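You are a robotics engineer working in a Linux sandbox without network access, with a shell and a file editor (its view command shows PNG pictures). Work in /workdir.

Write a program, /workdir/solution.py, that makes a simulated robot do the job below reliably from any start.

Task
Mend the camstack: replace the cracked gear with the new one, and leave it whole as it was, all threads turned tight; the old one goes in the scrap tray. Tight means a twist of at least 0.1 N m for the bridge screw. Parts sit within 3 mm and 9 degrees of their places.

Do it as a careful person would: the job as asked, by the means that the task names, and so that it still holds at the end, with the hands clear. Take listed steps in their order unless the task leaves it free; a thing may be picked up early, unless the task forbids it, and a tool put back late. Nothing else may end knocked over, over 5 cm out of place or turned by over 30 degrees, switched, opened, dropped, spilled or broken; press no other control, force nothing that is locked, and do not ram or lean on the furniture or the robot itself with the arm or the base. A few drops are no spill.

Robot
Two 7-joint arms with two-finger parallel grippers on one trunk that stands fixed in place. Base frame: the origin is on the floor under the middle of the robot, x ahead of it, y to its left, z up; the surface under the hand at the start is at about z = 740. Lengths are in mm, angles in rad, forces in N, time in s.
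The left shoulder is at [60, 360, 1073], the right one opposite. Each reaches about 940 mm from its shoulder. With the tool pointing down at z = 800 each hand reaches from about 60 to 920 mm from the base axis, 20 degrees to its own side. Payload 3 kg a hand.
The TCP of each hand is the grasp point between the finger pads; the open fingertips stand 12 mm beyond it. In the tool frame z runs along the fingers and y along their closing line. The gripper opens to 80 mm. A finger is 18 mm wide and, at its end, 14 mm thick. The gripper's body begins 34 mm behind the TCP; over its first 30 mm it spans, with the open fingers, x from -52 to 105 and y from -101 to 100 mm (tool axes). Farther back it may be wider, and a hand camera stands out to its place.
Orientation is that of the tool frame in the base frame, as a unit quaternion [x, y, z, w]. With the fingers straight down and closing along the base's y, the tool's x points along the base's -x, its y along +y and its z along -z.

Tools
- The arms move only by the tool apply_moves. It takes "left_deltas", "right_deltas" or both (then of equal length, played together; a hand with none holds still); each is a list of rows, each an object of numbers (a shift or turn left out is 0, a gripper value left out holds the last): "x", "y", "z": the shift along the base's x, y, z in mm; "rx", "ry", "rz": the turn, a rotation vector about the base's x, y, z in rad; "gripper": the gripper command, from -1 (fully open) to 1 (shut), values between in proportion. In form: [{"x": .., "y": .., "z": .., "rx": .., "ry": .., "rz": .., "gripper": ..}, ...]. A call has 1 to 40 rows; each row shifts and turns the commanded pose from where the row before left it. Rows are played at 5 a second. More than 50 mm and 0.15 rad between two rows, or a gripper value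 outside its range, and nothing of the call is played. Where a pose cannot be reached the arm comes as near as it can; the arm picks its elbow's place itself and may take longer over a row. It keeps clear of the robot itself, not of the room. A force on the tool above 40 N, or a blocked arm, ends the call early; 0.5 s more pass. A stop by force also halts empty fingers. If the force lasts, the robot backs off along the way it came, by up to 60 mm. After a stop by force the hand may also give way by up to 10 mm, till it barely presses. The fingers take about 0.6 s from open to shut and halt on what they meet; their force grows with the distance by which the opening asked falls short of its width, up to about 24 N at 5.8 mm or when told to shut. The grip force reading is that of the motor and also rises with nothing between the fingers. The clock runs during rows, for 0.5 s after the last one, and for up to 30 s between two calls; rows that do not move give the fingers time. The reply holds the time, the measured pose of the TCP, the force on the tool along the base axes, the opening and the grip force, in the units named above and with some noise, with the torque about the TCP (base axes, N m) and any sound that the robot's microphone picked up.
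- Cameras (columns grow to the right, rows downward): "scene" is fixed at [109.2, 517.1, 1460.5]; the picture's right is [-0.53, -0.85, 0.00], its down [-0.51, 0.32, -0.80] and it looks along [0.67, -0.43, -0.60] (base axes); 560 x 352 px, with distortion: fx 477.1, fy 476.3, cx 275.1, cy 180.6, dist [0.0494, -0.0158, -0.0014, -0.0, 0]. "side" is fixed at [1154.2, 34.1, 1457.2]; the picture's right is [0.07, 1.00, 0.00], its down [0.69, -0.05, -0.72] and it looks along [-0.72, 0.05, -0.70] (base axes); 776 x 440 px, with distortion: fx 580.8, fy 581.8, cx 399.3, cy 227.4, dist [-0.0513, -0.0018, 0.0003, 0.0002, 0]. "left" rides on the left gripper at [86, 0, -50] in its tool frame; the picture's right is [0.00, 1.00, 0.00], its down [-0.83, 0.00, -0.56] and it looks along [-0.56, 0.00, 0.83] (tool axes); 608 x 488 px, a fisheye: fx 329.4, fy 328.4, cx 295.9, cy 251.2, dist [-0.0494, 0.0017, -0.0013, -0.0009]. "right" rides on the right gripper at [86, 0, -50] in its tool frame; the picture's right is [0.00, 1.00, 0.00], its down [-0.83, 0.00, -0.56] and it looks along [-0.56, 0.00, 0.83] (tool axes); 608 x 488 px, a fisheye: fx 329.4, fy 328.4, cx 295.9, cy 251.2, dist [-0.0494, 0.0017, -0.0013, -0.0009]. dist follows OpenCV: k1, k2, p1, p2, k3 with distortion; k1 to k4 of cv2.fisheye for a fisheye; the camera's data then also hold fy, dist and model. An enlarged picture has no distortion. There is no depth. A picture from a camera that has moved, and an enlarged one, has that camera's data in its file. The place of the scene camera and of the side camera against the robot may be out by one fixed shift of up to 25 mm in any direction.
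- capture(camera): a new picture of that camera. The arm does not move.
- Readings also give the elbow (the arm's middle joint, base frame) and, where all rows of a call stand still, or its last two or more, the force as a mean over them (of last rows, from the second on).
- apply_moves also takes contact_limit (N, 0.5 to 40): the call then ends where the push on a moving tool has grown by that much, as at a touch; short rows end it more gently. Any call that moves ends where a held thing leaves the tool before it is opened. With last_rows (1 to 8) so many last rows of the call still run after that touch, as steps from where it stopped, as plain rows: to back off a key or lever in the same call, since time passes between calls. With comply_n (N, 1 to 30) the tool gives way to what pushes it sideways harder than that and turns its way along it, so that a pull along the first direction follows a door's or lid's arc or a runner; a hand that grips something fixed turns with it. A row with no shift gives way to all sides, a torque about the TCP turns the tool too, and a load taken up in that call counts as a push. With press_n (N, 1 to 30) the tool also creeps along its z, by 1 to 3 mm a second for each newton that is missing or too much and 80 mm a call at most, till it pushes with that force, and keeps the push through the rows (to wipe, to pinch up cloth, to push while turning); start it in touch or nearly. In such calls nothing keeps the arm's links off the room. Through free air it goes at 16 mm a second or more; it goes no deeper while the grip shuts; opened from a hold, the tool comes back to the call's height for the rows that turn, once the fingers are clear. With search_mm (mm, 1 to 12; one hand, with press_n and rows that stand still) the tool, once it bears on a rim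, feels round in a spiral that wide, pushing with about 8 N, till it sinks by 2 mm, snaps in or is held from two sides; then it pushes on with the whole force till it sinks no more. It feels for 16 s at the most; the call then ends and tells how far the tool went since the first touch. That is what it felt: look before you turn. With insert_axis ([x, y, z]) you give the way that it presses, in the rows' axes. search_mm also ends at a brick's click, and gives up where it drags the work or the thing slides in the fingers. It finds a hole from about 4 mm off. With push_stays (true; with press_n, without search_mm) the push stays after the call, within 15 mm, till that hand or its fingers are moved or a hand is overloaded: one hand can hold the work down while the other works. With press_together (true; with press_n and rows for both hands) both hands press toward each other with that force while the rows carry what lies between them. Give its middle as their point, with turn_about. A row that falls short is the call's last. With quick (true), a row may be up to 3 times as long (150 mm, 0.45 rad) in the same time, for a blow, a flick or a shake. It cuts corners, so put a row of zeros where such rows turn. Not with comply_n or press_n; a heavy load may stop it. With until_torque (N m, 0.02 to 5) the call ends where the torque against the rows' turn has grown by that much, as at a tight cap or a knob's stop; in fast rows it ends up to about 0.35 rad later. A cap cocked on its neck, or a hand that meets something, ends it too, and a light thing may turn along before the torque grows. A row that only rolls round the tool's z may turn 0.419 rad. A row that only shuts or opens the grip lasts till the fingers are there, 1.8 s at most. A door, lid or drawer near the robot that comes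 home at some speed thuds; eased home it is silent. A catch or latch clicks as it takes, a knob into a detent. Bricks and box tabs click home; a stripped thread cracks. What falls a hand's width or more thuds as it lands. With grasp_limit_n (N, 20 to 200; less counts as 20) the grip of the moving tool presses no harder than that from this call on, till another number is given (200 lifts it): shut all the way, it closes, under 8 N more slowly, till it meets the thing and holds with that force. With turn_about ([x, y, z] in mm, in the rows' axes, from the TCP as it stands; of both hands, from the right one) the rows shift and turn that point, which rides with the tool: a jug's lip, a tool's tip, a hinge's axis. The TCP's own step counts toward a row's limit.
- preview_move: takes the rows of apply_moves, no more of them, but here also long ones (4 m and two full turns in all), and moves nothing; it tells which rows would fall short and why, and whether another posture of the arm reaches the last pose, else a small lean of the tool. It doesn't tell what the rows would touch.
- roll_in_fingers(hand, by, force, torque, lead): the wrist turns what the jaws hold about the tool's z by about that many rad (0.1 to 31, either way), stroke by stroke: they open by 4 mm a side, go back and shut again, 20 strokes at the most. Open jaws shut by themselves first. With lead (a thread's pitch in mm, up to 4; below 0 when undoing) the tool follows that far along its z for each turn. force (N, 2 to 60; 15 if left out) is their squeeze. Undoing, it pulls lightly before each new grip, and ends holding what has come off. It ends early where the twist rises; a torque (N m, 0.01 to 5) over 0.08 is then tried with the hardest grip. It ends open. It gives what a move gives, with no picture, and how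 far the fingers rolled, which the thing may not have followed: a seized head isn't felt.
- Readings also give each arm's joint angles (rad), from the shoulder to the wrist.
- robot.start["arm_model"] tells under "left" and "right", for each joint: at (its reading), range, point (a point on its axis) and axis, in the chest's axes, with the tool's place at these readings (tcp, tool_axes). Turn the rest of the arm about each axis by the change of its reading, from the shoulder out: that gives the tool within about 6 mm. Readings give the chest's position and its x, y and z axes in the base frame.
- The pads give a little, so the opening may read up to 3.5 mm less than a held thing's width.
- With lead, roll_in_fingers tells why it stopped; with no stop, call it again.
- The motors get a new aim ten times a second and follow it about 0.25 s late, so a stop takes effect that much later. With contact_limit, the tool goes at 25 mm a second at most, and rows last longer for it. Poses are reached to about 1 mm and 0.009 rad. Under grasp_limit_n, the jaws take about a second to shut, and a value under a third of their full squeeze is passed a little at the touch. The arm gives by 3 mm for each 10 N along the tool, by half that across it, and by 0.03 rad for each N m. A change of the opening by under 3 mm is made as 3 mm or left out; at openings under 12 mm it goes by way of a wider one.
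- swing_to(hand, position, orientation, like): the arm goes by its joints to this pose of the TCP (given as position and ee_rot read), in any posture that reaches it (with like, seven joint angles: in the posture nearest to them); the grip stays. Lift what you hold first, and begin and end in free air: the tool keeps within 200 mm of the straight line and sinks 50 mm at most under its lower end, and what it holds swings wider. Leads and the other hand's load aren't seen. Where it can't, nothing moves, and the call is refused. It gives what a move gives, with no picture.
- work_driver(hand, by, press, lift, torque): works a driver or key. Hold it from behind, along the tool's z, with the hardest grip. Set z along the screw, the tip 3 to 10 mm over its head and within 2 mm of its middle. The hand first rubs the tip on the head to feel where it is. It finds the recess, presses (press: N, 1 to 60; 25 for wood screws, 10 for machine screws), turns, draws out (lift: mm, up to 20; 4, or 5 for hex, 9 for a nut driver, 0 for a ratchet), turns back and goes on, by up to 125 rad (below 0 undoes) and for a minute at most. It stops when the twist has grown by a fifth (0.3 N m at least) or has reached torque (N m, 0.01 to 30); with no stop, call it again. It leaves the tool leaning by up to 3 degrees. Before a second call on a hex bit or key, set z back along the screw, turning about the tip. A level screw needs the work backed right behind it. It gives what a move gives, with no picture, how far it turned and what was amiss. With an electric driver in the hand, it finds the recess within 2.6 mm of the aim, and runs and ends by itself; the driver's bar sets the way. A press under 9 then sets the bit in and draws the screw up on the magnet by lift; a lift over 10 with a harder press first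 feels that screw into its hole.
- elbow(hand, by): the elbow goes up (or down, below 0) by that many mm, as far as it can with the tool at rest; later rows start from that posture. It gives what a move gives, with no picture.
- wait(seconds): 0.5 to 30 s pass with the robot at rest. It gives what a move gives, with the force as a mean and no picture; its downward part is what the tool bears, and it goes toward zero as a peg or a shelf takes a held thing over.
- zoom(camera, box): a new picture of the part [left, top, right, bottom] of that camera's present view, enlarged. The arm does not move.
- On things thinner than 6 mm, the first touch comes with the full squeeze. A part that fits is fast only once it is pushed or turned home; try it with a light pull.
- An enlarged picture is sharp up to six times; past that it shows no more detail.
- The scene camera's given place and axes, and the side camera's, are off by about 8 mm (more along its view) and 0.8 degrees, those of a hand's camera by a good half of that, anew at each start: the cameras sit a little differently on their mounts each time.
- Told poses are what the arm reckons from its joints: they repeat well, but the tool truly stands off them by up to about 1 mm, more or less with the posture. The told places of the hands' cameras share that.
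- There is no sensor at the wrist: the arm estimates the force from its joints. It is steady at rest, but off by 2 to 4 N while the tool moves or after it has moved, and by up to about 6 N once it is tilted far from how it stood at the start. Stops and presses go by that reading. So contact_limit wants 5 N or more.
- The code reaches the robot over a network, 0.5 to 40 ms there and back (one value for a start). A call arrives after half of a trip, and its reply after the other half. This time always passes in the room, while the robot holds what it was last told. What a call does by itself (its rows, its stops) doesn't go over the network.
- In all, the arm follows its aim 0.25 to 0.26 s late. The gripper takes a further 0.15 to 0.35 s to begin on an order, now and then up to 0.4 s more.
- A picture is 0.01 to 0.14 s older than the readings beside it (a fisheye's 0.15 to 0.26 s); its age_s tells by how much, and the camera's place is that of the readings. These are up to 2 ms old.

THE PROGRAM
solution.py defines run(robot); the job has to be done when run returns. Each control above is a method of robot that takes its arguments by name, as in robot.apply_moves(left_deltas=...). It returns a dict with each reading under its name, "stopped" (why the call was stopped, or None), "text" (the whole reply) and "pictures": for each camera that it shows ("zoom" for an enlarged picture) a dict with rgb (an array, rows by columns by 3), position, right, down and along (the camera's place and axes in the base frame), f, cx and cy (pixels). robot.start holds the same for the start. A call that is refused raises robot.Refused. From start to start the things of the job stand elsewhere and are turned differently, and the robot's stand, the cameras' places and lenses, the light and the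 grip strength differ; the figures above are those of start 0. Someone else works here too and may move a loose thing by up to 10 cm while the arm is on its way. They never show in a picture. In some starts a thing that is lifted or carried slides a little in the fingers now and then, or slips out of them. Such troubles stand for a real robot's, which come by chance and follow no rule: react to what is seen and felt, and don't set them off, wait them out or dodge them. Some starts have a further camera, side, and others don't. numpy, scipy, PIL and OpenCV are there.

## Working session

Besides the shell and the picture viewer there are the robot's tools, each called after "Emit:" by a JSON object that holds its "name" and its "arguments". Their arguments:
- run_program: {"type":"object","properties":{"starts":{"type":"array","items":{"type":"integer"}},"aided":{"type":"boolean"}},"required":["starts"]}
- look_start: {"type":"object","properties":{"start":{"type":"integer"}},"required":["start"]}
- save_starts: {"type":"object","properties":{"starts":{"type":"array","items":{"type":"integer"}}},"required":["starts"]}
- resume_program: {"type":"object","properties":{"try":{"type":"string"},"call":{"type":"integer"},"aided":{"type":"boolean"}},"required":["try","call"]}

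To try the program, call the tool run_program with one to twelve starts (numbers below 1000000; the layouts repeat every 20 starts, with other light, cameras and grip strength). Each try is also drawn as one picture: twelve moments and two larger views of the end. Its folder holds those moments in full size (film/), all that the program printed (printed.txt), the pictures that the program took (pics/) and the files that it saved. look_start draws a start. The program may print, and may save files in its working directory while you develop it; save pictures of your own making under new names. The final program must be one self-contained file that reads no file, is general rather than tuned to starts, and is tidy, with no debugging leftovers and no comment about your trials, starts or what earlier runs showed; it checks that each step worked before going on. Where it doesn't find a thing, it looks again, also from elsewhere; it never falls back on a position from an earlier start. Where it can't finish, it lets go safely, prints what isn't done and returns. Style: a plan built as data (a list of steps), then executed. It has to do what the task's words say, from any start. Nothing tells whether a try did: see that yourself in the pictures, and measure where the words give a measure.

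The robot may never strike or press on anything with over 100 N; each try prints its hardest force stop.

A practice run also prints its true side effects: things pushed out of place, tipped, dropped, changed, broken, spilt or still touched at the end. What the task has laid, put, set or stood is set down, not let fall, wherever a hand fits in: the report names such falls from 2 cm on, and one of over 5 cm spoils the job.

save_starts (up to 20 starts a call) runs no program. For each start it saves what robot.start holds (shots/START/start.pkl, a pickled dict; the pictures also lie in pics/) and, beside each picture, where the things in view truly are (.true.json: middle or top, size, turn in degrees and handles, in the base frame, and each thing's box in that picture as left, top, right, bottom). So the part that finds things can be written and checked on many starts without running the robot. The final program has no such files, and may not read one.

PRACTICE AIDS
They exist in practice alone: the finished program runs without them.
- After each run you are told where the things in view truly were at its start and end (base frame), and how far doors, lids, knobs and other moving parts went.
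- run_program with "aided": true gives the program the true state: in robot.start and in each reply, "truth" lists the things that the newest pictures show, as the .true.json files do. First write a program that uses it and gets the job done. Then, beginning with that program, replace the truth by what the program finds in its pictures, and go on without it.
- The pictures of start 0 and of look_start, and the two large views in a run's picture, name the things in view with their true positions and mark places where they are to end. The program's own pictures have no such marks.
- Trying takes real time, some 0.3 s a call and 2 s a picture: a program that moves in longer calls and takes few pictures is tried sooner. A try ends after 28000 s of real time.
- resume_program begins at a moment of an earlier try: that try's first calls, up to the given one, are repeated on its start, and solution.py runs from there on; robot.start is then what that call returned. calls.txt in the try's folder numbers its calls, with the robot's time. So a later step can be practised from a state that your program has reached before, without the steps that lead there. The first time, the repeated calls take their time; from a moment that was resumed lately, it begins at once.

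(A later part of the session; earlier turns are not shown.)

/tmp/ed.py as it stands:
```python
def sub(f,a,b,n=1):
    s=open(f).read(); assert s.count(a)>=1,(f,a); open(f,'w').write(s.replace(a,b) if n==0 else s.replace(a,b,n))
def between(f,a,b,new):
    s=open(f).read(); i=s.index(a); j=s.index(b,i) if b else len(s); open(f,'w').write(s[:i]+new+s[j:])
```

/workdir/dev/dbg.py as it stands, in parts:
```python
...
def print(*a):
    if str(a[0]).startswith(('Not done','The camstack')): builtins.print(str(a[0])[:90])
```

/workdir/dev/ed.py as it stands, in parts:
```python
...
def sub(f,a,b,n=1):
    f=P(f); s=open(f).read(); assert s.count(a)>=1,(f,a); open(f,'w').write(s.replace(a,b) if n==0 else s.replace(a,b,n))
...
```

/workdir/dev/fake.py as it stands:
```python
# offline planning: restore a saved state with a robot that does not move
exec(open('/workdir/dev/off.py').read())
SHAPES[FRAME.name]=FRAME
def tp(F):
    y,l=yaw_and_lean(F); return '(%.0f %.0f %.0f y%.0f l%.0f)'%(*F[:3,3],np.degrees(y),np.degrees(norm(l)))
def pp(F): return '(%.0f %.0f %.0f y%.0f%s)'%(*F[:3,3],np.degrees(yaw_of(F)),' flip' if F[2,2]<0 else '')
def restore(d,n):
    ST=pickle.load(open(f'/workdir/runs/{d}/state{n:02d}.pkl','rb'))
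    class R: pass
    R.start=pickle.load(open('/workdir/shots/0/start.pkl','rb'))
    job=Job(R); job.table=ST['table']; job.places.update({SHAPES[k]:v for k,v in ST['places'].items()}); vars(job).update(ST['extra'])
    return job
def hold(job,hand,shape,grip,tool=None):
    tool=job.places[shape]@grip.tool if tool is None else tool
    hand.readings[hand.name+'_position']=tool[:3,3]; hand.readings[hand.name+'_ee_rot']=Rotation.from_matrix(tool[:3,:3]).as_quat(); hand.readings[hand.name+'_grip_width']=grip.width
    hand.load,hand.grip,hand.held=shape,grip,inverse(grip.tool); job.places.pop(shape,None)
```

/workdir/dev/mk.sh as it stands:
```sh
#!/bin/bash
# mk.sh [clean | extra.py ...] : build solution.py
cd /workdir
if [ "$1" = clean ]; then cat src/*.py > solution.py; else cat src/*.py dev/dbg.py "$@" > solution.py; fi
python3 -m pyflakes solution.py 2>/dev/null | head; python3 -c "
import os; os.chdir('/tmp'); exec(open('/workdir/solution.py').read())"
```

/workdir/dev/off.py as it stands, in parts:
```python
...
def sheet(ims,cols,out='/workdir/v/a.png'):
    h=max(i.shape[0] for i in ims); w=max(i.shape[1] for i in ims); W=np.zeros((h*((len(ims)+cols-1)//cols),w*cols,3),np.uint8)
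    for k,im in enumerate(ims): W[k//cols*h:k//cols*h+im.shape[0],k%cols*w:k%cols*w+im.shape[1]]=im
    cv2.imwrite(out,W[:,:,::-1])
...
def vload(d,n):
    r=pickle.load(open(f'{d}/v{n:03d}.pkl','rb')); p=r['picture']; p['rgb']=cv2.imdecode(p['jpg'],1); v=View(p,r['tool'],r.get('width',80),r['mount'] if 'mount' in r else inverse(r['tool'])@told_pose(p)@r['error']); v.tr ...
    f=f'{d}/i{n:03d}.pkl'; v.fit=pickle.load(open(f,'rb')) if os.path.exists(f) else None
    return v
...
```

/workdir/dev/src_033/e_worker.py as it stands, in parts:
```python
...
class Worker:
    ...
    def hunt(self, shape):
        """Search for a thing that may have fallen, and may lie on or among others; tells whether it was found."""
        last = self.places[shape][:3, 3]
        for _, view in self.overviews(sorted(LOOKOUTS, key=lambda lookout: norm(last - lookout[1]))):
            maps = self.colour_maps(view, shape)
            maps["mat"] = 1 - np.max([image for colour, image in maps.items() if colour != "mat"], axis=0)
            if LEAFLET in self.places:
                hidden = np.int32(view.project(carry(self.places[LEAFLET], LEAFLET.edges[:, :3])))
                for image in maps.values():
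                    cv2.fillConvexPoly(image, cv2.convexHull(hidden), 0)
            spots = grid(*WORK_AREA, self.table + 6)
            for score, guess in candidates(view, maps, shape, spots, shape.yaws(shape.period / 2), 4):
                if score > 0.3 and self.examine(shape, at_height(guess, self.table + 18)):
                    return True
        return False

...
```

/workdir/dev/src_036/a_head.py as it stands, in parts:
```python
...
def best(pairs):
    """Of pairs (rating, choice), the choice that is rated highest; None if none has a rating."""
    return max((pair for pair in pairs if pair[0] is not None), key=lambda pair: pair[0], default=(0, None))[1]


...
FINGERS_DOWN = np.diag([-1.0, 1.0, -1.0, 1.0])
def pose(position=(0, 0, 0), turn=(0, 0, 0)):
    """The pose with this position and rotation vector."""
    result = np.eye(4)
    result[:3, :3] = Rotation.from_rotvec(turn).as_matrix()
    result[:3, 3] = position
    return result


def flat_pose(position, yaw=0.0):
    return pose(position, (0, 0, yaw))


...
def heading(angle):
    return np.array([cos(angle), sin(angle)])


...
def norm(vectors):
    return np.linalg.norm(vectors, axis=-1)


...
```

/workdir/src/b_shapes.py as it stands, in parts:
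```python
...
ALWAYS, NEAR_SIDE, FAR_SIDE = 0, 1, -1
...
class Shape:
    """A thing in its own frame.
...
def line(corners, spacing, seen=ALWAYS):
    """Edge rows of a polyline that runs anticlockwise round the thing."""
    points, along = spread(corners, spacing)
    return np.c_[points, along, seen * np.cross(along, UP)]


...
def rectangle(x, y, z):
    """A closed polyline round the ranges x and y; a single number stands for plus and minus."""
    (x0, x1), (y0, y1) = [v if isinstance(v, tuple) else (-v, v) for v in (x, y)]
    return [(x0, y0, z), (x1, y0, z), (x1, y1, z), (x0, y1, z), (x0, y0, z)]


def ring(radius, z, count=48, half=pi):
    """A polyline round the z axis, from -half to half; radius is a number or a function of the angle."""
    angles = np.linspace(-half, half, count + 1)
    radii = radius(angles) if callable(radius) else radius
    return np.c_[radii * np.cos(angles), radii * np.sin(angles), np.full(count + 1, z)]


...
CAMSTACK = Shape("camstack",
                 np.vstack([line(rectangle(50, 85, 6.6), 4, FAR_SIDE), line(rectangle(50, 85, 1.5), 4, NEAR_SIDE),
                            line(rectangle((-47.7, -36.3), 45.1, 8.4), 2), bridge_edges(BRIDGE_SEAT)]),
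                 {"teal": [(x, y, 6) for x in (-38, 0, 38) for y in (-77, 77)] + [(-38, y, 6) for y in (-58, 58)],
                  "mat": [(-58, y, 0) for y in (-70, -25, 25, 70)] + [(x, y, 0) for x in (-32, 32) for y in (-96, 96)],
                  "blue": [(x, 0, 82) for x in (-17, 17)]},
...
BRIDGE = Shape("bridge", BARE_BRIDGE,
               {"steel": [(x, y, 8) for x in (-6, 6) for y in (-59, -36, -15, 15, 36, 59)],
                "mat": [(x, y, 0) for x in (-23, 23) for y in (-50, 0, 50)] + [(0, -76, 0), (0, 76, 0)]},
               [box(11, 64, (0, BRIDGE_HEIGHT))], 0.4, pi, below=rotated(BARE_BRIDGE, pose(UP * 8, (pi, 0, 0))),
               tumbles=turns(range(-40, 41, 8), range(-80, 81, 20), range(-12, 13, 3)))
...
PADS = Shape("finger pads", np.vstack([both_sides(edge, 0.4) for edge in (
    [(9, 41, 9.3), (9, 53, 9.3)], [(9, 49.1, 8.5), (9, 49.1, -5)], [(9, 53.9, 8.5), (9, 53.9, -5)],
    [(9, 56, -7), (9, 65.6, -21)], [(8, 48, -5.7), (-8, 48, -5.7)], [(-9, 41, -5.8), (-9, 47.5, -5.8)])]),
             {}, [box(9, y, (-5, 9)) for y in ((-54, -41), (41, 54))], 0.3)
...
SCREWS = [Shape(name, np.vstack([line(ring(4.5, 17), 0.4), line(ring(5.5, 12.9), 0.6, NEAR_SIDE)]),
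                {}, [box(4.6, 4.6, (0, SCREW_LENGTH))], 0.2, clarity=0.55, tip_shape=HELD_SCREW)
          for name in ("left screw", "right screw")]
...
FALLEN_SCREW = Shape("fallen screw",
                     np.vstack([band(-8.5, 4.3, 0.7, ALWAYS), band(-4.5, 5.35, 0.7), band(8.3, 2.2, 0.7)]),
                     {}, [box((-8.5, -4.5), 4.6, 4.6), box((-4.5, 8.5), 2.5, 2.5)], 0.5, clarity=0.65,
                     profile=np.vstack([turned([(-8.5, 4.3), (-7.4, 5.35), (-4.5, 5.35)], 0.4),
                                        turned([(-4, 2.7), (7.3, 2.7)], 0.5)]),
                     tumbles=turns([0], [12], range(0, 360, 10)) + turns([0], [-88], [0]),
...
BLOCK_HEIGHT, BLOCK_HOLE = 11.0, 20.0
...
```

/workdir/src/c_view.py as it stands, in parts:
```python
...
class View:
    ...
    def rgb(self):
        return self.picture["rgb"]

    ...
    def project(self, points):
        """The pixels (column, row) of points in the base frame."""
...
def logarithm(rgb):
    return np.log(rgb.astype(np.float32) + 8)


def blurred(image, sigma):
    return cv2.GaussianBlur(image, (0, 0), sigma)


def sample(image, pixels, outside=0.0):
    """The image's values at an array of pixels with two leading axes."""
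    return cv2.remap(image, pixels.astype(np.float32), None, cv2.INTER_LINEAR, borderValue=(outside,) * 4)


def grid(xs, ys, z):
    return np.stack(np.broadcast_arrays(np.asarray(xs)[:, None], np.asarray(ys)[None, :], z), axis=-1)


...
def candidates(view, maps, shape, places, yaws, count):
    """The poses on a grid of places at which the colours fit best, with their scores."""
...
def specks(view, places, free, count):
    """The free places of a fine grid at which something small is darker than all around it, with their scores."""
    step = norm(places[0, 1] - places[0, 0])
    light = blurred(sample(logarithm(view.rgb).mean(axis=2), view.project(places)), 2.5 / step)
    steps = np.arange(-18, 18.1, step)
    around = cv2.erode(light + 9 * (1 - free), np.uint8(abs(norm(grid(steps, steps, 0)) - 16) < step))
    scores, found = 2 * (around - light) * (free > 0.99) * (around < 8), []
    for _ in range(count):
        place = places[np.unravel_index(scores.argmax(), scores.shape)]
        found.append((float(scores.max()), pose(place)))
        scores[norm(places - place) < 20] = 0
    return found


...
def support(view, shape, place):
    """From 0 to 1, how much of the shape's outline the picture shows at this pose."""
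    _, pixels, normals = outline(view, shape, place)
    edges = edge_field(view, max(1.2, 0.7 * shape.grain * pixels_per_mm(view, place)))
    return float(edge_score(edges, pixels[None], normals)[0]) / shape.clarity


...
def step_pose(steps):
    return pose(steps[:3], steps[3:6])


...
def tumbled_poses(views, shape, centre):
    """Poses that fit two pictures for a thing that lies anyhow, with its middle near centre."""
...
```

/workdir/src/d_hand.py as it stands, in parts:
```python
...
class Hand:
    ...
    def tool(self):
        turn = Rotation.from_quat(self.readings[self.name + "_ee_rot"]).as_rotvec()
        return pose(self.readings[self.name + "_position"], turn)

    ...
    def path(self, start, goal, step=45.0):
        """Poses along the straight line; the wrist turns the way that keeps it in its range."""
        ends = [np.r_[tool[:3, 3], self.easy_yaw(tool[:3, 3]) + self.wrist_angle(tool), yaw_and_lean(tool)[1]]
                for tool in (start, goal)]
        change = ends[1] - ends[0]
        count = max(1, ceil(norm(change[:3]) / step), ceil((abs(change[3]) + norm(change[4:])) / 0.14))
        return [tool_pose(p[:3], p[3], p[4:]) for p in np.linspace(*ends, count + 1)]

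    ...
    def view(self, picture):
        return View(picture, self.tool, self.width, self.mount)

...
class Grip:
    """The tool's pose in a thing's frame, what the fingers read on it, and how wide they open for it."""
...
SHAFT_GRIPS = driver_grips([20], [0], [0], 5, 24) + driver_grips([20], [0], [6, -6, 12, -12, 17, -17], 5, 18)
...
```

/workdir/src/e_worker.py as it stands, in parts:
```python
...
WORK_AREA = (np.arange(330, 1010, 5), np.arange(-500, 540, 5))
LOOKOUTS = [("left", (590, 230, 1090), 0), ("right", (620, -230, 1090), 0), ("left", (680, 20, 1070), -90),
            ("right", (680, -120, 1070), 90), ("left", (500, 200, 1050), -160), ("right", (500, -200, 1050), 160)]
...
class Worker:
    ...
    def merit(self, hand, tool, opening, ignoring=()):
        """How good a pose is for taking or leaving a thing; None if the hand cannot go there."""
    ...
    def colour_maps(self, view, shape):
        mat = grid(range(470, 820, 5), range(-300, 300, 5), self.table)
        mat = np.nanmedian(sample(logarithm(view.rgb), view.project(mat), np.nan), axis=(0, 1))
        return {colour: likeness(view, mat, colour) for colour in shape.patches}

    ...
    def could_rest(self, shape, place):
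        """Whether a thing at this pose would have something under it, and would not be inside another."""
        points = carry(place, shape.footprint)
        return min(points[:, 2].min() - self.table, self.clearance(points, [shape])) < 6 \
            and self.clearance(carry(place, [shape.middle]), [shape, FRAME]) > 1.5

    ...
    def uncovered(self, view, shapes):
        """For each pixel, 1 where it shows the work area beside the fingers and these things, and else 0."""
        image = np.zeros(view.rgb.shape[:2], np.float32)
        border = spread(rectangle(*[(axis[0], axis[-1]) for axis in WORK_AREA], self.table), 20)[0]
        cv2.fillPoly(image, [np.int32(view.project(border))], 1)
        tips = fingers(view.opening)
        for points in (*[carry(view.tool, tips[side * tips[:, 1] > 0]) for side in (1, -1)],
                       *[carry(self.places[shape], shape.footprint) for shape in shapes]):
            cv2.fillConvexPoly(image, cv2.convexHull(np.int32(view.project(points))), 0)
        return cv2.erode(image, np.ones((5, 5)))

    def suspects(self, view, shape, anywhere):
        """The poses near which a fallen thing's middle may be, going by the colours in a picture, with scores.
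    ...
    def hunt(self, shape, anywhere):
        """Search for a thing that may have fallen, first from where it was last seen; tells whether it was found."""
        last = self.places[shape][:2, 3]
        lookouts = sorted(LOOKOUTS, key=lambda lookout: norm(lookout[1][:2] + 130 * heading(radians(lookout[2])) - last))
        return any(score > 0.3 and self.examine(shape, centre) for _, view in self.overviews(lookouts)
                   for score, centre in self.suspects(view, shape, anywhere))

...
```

```bash
cd /workdir && cat > /tmp/h1.py <<'E'
exec(open('/workdir/dev/fake.py').read())
import time
job=restore('036_start60',20); job.strayed.add(BRIDGE)
d='/workdir/runs/036_start60'
caps=[n for n in range(78,200) if os.path.exists(f'{d}/v{n:03d}.pkl') and vload(d,n).picture.get('model')=='fisheye']
print(caps)
ims=[]
for n in caps[:6]:
    v=vload(d,n); print(n,v.hand,tp(v.tool))
    for anyw in (False,True):
        t=time.time(); S=job.suspects(v,BRIDGE,anyw); print('  ',anyw,[(round(s,2),pp(p)) for s,p in S if s>.2],round(time.time()-t,1))
    u=job.uncovered(v,job.places.keys()-job.strayed)
    ims.append((v.rgb*(0.4+0.6*u[...,None])).astype(np.uint8))
sheet(ims,3)
for a,b,c in ((87,88,(330,-500,758.7)),(90,91,(645,100,758.7))):
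    vs=[vload(d,a),vload(d,b)]
    sc,pl=max(((np.mean([support(v,BRIDGE,p) for v in vs]),p) for p in tumbled_poses(vs,BRIDGE,flat_pose(c,radians(-87.7 if a==87 else 9.7)))),key=lambda p:p[0])
    print(a,sc,pp(pl),job.could_rest(BRIDGE,pl))
E
timeout 500 python3 /tmp/h1.py
```

```text
[78, 89, 92, 105, 116, 125, 136, 149, 160, 173, 184]
78 left (499 200 1050 y-160 l0)
   False [(0.43, '(681 100 828 y88)'), (0.43, '(681 100 832 y29)'), (0.42, '(610 285 759 y29)'), (0.42, '(640 215 759 y10)'), (0.4, '(585 220 759 y-68)'), (0.38, '(610 185 759 y-29)')] 1.1
   True [(0.43, '(681 100 828 y88)'), (0.43, '(681 100 832 y29)'), (0.75, '(650 90 759 y19)'), (0.74, '(675 40 759 y39)'), (0.66, '(645 130 759 y0)'), (0.59, '(620 55 759 y78)')] 1.0
89 right (500 -200 1051 y160 l1)
   False [(0.24, '(681 100 828 y78)'), (0.23, '(681 100 832 y78)'), (0.56, '(625 205 759 y-10)'), (0.46, '(630 255 759 y0)'), (0.43, '(585 215 759 y-58)'), (0.43, '(600 285 759 y39)')] 1.0
   True [(0.24, '(681 100 828 y78)'), (0.23, '(681 100 832 y78)'), (0.76, '(645 100 759 y10)'), (0.7, '(655 55 759 y19)'), (0.66, '(645 140 759 y-10)'), (0.61, '(700 100 759 y-10)')] 1.0
92 left (680 20 1071 y-90 l0)
   False [(0.52, '(681 100 828 y-39)'), (0.52, '(681 100 832 y-39)'), (0.33, '(465 -60 759 y0)'), (0.32, '(445 -145 759 y-19)'), (0.32, '(610 -20 759 y10)'), (0.31, '(460 -5 759 y19)')] 1.1
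   True [(0.52, '(681 100 828 y-39)'), (0.52, '(681 100 832 y-39)'), (0.71, '(685 55 759 y-58)'), (0.71, '(645 95 759 y0)'), (0.67, '(680 140 759 y78)'), (0.66, '(645 55 759 y0)')] 1.1
105 left (500 200 1051 y-160 l0)
   False [(0.42, '(681 100 828 y88)'), (0.4, '(681 100 832 y29)'), (0.45, '(640 215 759 y10)'), (0.44, '(610 285 759 y29)'), (0.41, '(590 210 759 y-58)'), (0.39, '(575 250 759 y88)')] 1.2
   True [(0.42, '(681 100 828 y88)'), (0.4, '(681 100 832 y29)'), (0.75, '(655 95 759 y10)'), (0.74, '(675 40 759 y39)'), (0.61, '(640 135 759 y10)'), (0.6, '(620 55 759 y78)')] 1.1
116 left (680 20 1070 y-90 l0)
   False [(0.47, '(681 100 828 y39)'), (0.47, '(681 100 832 y-39)'), (0.35, '(400 205 759 y58)'), (0.35, '(515 125 759 y39)'), (0.35, '(475 -45 759 y-10)'), (0.35, '(535 85 759 y58)')] 1.3
   True [(0.47, '(681 100 828 y39)'), (0.47, '(681 100 832 y-39)'), (0.72, '(640 85 759 y0)'), (0.69, '(670 140 759 y-88)'), (0.68, '(685 55 759 y-58)'), (0.64, '(705 100 759 y0)')] 1.2
125 left (679 19 1070 y-90 l0)
   False [(0.47, '(681 100 828 y-39)'), (0.46, '(681 100 832 y-39)'), (0.36, '(525 95 759 y58)'), (0.36, '(525 135 759 y29)'), (0.36, '(400 205 759 y58)'), (0.36, '(460 -50 759 y0)')] 1.4
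   True [(0.47, '(681 100 828 y-39)'), (0.46, '(681 100 832 y-39)'), (0.71, '(640 85 759 y0)'), (0.7, '(665 40 759 y29)'), (0.69, '(670 140 759 y-88)'), (0.64, '(705 100 759 y0)')] 1.0
87 0.7116650324980495 (340 -511 749 y-89) True
90 0.652383276443394 (638 107 769 y-0) False
```

View /workdir/v/a.png

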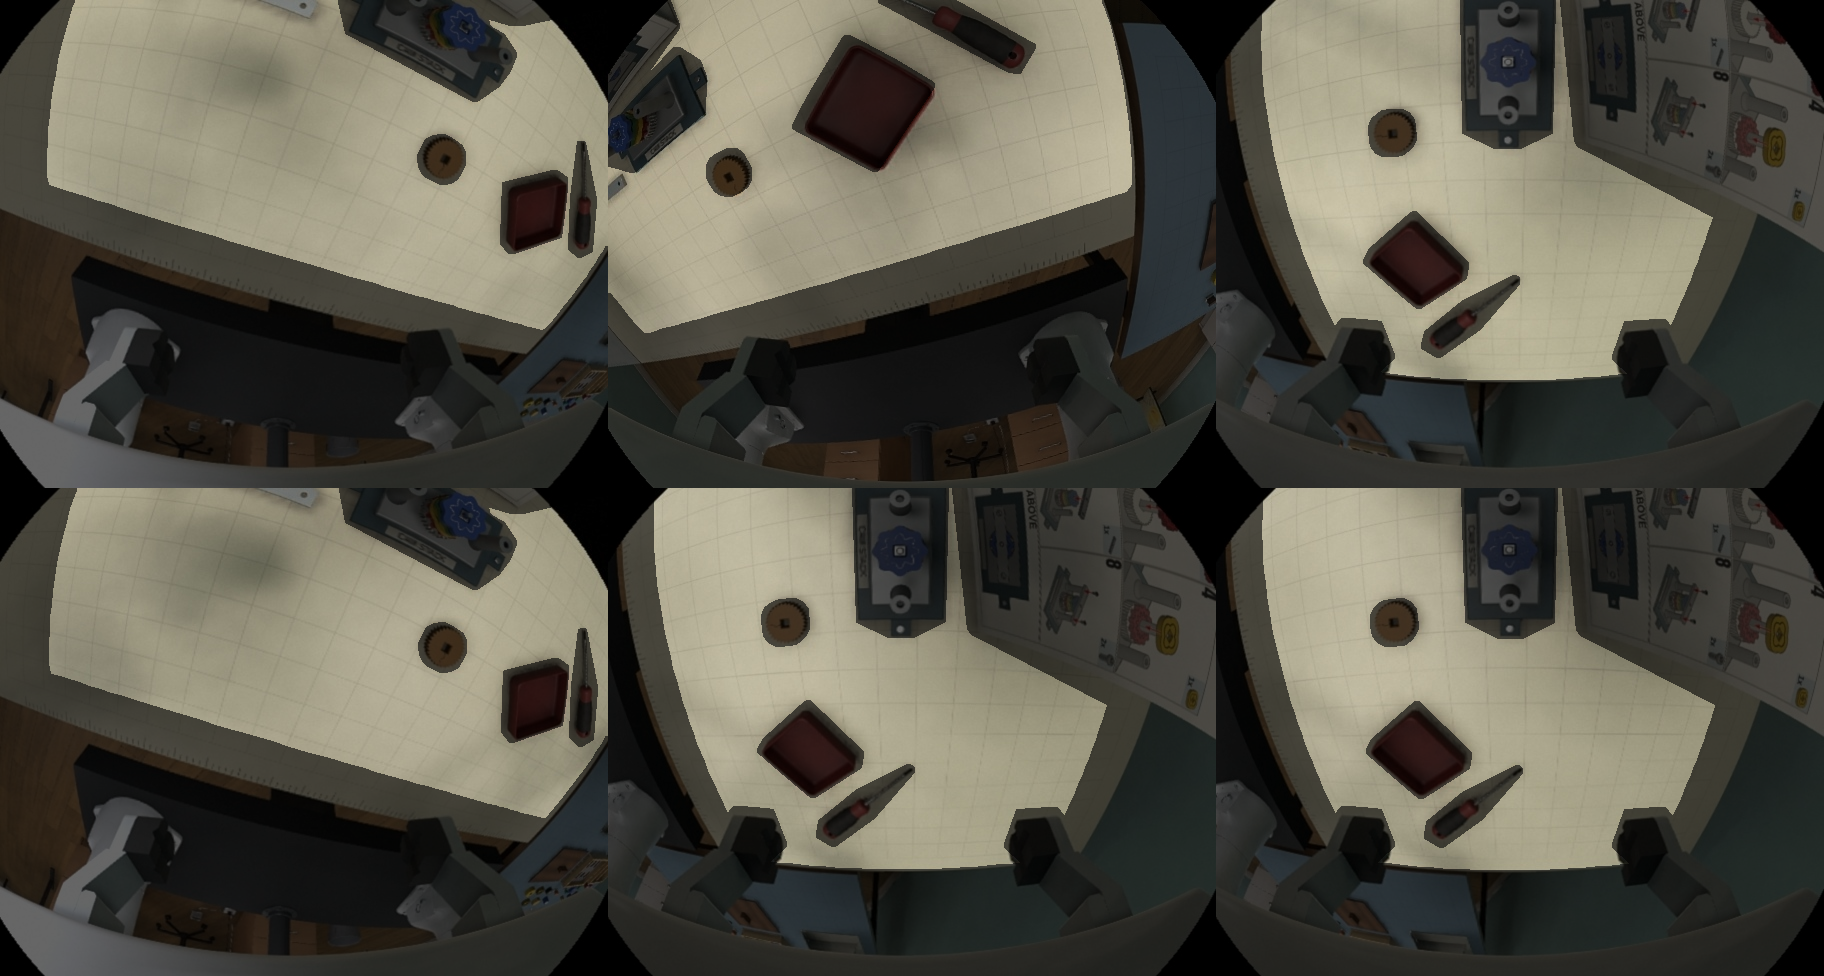

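```bash
cd /workdir && cat > /tmp/h2.py <<'E'
exec(open('/workdir/dev/fake.py').read())
for run,step,rng in (('036_start66',23,range(98,104)),('036_start71',21,range(101,135))):
    job=restore(run,step); d='/workdir/runs/'+run
    for s in SCREWS: job.places.pop(s,None)
    for n in rng:
        v=vload(d,n)
        if v.picture.get('model')!='fisheye' or v.tool[2,3]<1000: continue
        print(run,n,v.hand,tp(v.tool),[[(round(s,2),pp(p)) for s,p in job.suspects(v,FALLEN_SCREW,a)] for a in (False,True)])
E
timeout 200 python3 /tmp/h2.py; cat src/*.py | awk 'length>120{print length": "$0}'; cat src/*.py > /tmp/all.py; python3 -m pyflakes /tmp/all.py; python3 - <<'E'
import re,collections
s=open('/tmp/all.py').read()
c=collections.Counter(re.findall(r'[A-Za-z_]\w*',s))
print([n for n in set(re.findall(r'def (\w+)',s)+re.findall(r'\b([A-Z][A-Z_]{2,})\b',s)) if c[n]<2])
E
```

```text
036_start66 98 left (589 230 1089 y0 l0) [[(1.36, '(424 280 745 y0)'), (1.3, '(424 196 745 y0)'), (1.05, '(414 122 745 y0)')], [(1.36, '(424 280 745 y0)'), (1.3, '(424 196 745 y0)'), (1.05, '(414 122 745 y0)')]]
036_start66 102 left (590 230 1090 y0 l0) [[(1.76, '(426 200 745 y0)'), (1.71, '(426 276 745 y0)'), (1.05, '(414 362 745 y0)')], [(1.76, '(426 200 745 y0)'), (1.71, '(426 276 745 y0)'), (1.05, '(414 362 745 y0)')]]
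036_start71 108 left (590 229 1090 y-0 l0) [[(1.4, '(336 -112 745 y0)'), (1.17, '(414 112 745 y0)'), (1.13, '(414 352 745 y0)')], [(1.4, '(336 -112 745 y0)'), (1.17, '(414 112 745 y0)'), (1.13, '(414 352 745 y0)')]]
036_start71 112 left (589 230 1090 y-0 l0) [[(1.61, '(338 -110 745 y0)'), (1.14, '(416 114 745 y0)'), (1.13, '(416 352 745 y0)')], [(1.61, '(338 -110 745 y0)'), (1.14, '(416 114 745 y0)'), (1.13, '(416 352 745 y0)')]]
036_start71 115 left (499 199 1050 y-160 l0) [[(1.17, '(614 398 745 y0)'), (1.16, '(624 326 745 y0)'), (1.02, '(614 526 745 y0)')], [(1.17, '(614 398 745 y0)'), (1.16, '(624 326 745 y0)'), (1.02, '(614 526 745 y0)')]]
036_start71 116 left (680 21 1070 y-90 l0) [[(2.92, '(348 264 745 y0)'), (2.03, '(626 182 745 y0)'), (1.03, '(558 192 745 y0)')], [(2.92, '(348 264 745 y0)'), (1.59, '(708 180 745 y0)'), (1.49, '(648 180 745 y0)')]]
036_start71 119 right (680 -120 1070 y90 l0) [[(3.67, '(346 -368 745 y0)'), (1.17, '(804 -288 745 y0)'), (1.08, '(572 -288 745 y0)')], [(3.67, '(346 -368 745 y0)'), (1.17, '(804 -288 745 y0)'), (1.08, '(572 -288 745 y0)')]]
036_start71 120 right (500 -199 1050 y160 l0) [[(1.95, '(616 -400 745 y0)'), (1.06, '(744 -72 745 y0)'), (1.03, '(830 28 745 y0)')], [(1.95, '(616 -400 745 y0)'), (1.06, '(744 -72 745 y0)'), (1.03, '(830 28 745 y0)')]]
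036_start71 121 right (619 -231 1090 y-0 l0) [[(1.74, '(458 -204 745 y0)'), (1.74, '(458 -274 745 y0)'), (1.2, '(446 -116 745 y0)')], [(1.74, '(458 -204 745 y0)'), (1.74, '(458 -274 745 y0)'), (1.2, '(446 -116 745 y0)')]]
036_start71 125 right (499 -199 1050 y160 l0) [[(2.08, '(614 -412 745 y0)'), (1.72, '(614 -490 745 y0)'), (1.27, '(830 28 745 y0)')], [(2.08, '(614 -412 745 y0)'), (1.72, '(614 -490 745 y0)'), (1.27, '(830 28 745 y0)')]]
036_start71 128 right (502 -200 1050 y160 l0) [[(1.51, '(616 -400 745 y0)'), (1.42, '(612 -182 745 y0)'), (1.34, '(832 22 745 y0)')], [(1.51, '(616 -400 745 y0)'), (1.42, '(612 -182 745 y0)'), (1.34, '(832 22 745 y0)')]]
036_start71 131 right (500 -200 1050 y160 l0) [[(1.96, '(614 -414 745 y0)'), (1.56, '(610 -186 745 y0)'), (1.46, '(834 26 745 y0)')], [(1.96, '(614 -414 745 y0)'), (1.56, '(610 -186 745 y0)'), (1.46, '(834 26 745 y0)')]]
123: BLOCK = Shape("screw block", np.vstack([line(rectangle(40, 20, BLOCK_HEIGHT), 2), line(rectangle(40, 20, 0), 2, NEAR_SIDE),
127:                                         *[line(ring(3.5, BLOCK_HEIGHT) + (x, 0, 0), 1.5) for x in (-BLOCK_HOLE, BLOCK_HOLE)]]),
123:         return [(view, CAMSTACK, guess @ step_pose(steps)) for view in moved] + [(view, PADS, view.tool) for view in moved]
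125:         grips.append(Grip(flat_pose((0, y, height), yaw) @ pose(turn=(0, pitch, 0)) @ FINGERS_DOWN, width, width + 14, cost))
122:         for score, guess in candidates(view, self.colour_maps(view, shape), shape, grid(*WORK_AREA, self.table), yaws, 3):
121:         lookouts = sorted(LOOKOUTS, key=lambda lookout: norm(lookout[1][:2] + 130 * heading(radians(lookout[2])) - last))
121:         grip = best((self.merit(right, self.driver_home @ grip.tool, grip.opening) or -99, grip) for grip in SHAFT_GRIPS)
['INTER_LINEAR']Traceback (most recent call last):
  File "/tmp/h2.py", line 6, in <module>
    v=vload(d,n)
  File "<string>", line 39, in vload
FileNotFoundError: [Errno 2] No such file or directory: '/workdir/runs/036_start71/v134.pkl'
python3.13: No module named pyflakes
```

```bash
cd /workdir && cat > /tmp/h3.py <<'E'
exec(open('/workdir/dev/fake.py').read())
ims=[]
for run,step,rng in (('036_start66',23,[102]),('036_start71',21,[108,115,116,119,120])):
    job=restore(run,step); d='/workdir/runs/'+run
    for s in SCREWS: job.places.pop(s,None)
    for n in rng:
        v=vload(d,n)
        u=job.uncovered(v,job.places.keys()-job.strayed)
        im=(255*(v.rgb/255.)**.7*(0.55+0.45*u[...,None])).astype(np.uint8)
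        S=job.suspects(v,FALLEN_SCREW,False); print(n,v.opening,[(round(s,2),pp(p)) for s,p in S])
        for s,p in S: cv2.circle(im,tuple(int(x) for x in v.project(p[:3,3])),7,(255,0,0),1)
        ims.append(im)
sheet(ims,3)
E
timeout 200 python3 /tmp/h3.py
```

```text
102 79.8 [(1.76, '(426 200 745 y0)'), (1.71, '(426 276 745 y0)'), (1.05, '(414 362 745 y0)')]
108 79.5 [(1.4, '(336 -112 745 y0)'), (1.17, '(414 112 745 y0)'), (1.13, '(414 352 745 y0)')]
115 79.5 [(1.17, '(614 398 745 y0)'), (1.16, '(624 326 745 y0)'), (1.02, '(614 526 745 y0)')]
116 79.5 [(2.92, '(348 264 745 y0)'), (2.03, '(626 182 745 y0)'), (1.03, '(558 192 745 y0)')]
119 79.9 [(3.67, '(346 -368 745 y0)'), (1.17, '(804 -288 745 y0)'), (1.08, '(572 -288 745 y0)')]
120 79.9 [(1.95, '(616 -400 745 y0)'), (1.06, '(744 -72 745 y0)'), (1.03, '(830 28 745 y0)')]
```

View /workdir/v/a.png

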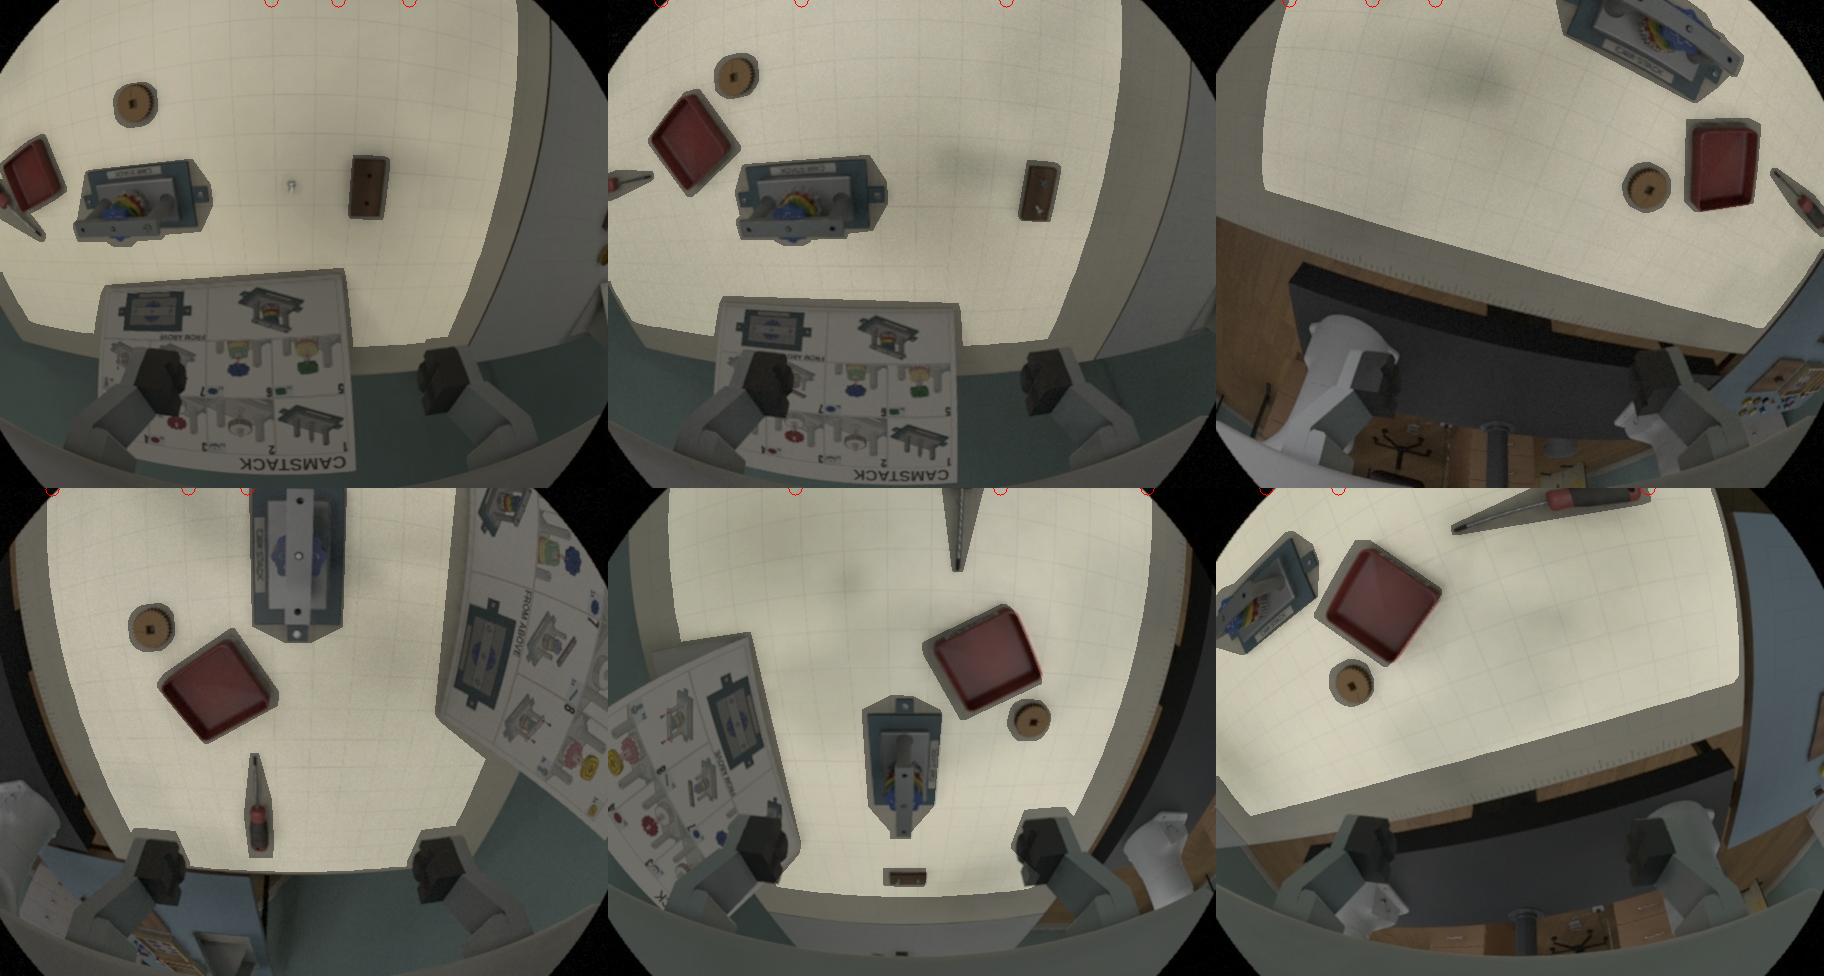

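```bash
cd /workdir && cat dev/ed.py && python3 - <<'E'
exec(open('dev/ed.py').read())
sub('c_view','''    light = blurred(sample(logarithm(view.rgb).mean(axis=2), view.project(places)), 2.5 / step)
''','''    light = sample(logarithm(view.rgb).mean(axis=2), view.project(places))
    light = blurred(light * free, 2.5 / step) / (blurred(free, 2.5 / step) + 1e-6)
''')
sub('e_worker','''        image = np.zeros(view.rgb.shape[:2], np.float32)
        border =''','''        image, lens = np.zeros(view.rgb.shape[:2], np.float32), view.picture
        border =''')
sub('e_worker','''        return cv2.erode(image, np.ones((5, 5)))
''','''        image *= norm(grid(*map(np.arange, image.shape), 0) - (lens["cy"], lens["cx"], 0)) < 0.95 * lens["f"]
        return cv2.erode(image, np.ones((5, 5)), borderValue=0)
''')
sub('b_shapes','''BLOCK = Shape("screw block", np.vstack([line(rectangle(40, 20, BLOCK_HEIGHT), 2), line(rectangle(40, 20, 0), 2, NEAR_SIDE),
                                        *[line(ring(3.5, BLOCK_HEIGHT) + (x, 0, 0), 1.5) for x in (-BLOCK_HOLE, BLOCK_HOLE)]]),
''','''BLOCK = Shape("screw block",
              np.vstack([line(rectangle(40, 20, BLOCK_HEIGHT), 2), line(rectangle(40, 20, 0), 2, NEAR_SIDE),
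                         *[line(ring(3.5, BLOCK_HEIGHT) + (x, 0, 0), 1.5) for x in (-BLOCK_HOLE, BLOCK_HOLE)]]),
''')
sub('c_view','''        return [(view, CAMSTACK, guess @ step_pose(steps)) for view in moved] + [(view, PADS, view.tool) for view in moved]
''','''        return [*[(view, CAMSTACK, guess @ step_pose(steps)) for view in moved],
                *[(view, PADS, view.tool) for view in moved]]
''')
sub('d_hand','''        grips.append(Grip(flat_pose((0, y, height), yaw) @ pose(turn=(0, pitch, 0)) @ FINGERS_DOWN, width, width + 14, cost))
''','''        tool = flat_pose((0, y, height), yaw) @ pose(turn=(0, pitch, 0)) @ FINGERS_DOWN
        grips.append(Grip(tool, width, width + 14, cost))
''')
sub('e_worker','''        for score, guess in candidates(view, self.colour_maps(view, shape), shape, grid(*WORK_AREA, self.table), yaws, 3):
''','''        maps = self.colour_maps(view, shape)
        for score, guess in candidates(view, maps, shape, grid(*WORK_AREA, self.table), yaws, 3):
''')
sub('e_worker','''        last = self.places[shape][:2, 3]
        lookouts = sorted(LOOKOUTS, key=lambda lookout: norm(lookout[1][:2] + 130 * heading(radians(lookout[2])) - last))
''','''        last = self.places[shape][:2, 3]
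        lookouts = sorted(LOOKOUTS, key=lambda post: norm(post[1][:2] + 130 * heading(radians(post[2])) - last))
''')
sub('f_job','''        grip = best((self.merit(right, self.driver_home @ grip.tool, grip.opening) or -99, grip) for grip in SHAFT_GRIPS)
''','''        grip = best((self.merit(right, self.driver_home @ grip.tool, grip.opening) or -99, grip)
                    for grip in SHAFT_GRIPS)
''')
E
timeout 200 python3 /tmp/h3.py; timeout 300 python3 /tmp/h1.py | head -8; cat src/*.py | awk 'length>120'
```

```text
def P(f): return f if '/' in f else f'/workdir/src/{f}.py'
def sub(f,a,b,n=1):
    f=P(f); s=open(f).read(); assert s.count(a)>=1,(f,a); open(f,'w').write(s.replace(a,b) if n==0 else s.replace(a,b,n))
def between(f,a,b,new):
    f=P(f); s=open(f).read(); i=s.index(a); j=s.index(b,i) if b else len(s); open(f,'w').write(s[:i]+new+s[j:])
102 79.8 [(0.5, '(668 222 745 y0)'), (0.12, '(648 346 745 y0)'), (0.11, '(680 112 745 y0)')]
108 79.5 [(0.16, '(592 -296 745 y0)'), (0.14, '(680 212 745 y0)'), (0.1, '(532 22 745 y0)')]
115 79.5 [(0.08, '(648 -334 745 y0)'), (0.07, '(600 -144 745 y0)'), (0.06, '(546 248 745 y0)')]
116 79.5 [(0.1, '(532 12 745 y0)'), (0.09, '(864 -50 745 y0)'), (0.08, '(646 -54 745 y0)')]
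119 79.9 [(1.01, '(988 482 745 y0)'), (0.66, '(420 370 745 y0)'), (0.38, '(500 -54 745 y0)')]
120 79.9 [(0.16, '(506 -16 745 y0)'), (0.15, '(548 -128 745 y0)'), (0.14, '(622 44 745 y0)')]
[78, 89, 92, 105, 116, 125, 136, 149, 160, 173, 184]
78 left (499 200 1050 y-160 l0)
   False [(0.43, '(681 100 828 y88)'), (0.44, '(681 100 832 y29)'), (0.41, '(610 285 759 y29)'), (0.4, '(580 230 759 y-78)'), (0.39, '(640 215 759 y10)'), (0.38, '(600 190 759 y-39)')] 1.0
   True [(0.43, '(681 100 828 y88)'), (0.44, '(681 100 832 y29)'), (0.75, '(650 90 759 y19)'), (0.74, '(675 40 759 y39)'), (0.66, '(645 130 759 y0)'), (0.59, '(620 55 759 y78)')] 1.0
89 right (500 -200 1051 y160 l1)
   False [(0.23, '(681 100 828 y-58)'), (0.23, '(681 100 832 y78)'), (0.53, '(625 205 759 y-10)'), (0.46, '(610 270 759 y39)'), (0.43, '(585 215 759 y-58)'), (0.43, '(665 200 759 y39)')] 1.0
   True [(0.23, '(681 100 828 y-58)'), (0.23, '(681 100 832 y78)'), (0.76, '(645 100 759 y10)'), (0.7, '(655 55 759 y19)'), (0.66, '(645 140 759 y-10)'), (0.61, '(700 100 759 y-10)')] 1.0
92 left (680 20 1071 y-90 l0)
```

```bash
cd /workdir && cp -r src dev/src_037 && dev/mk.sh
```

```text
(no output)
```

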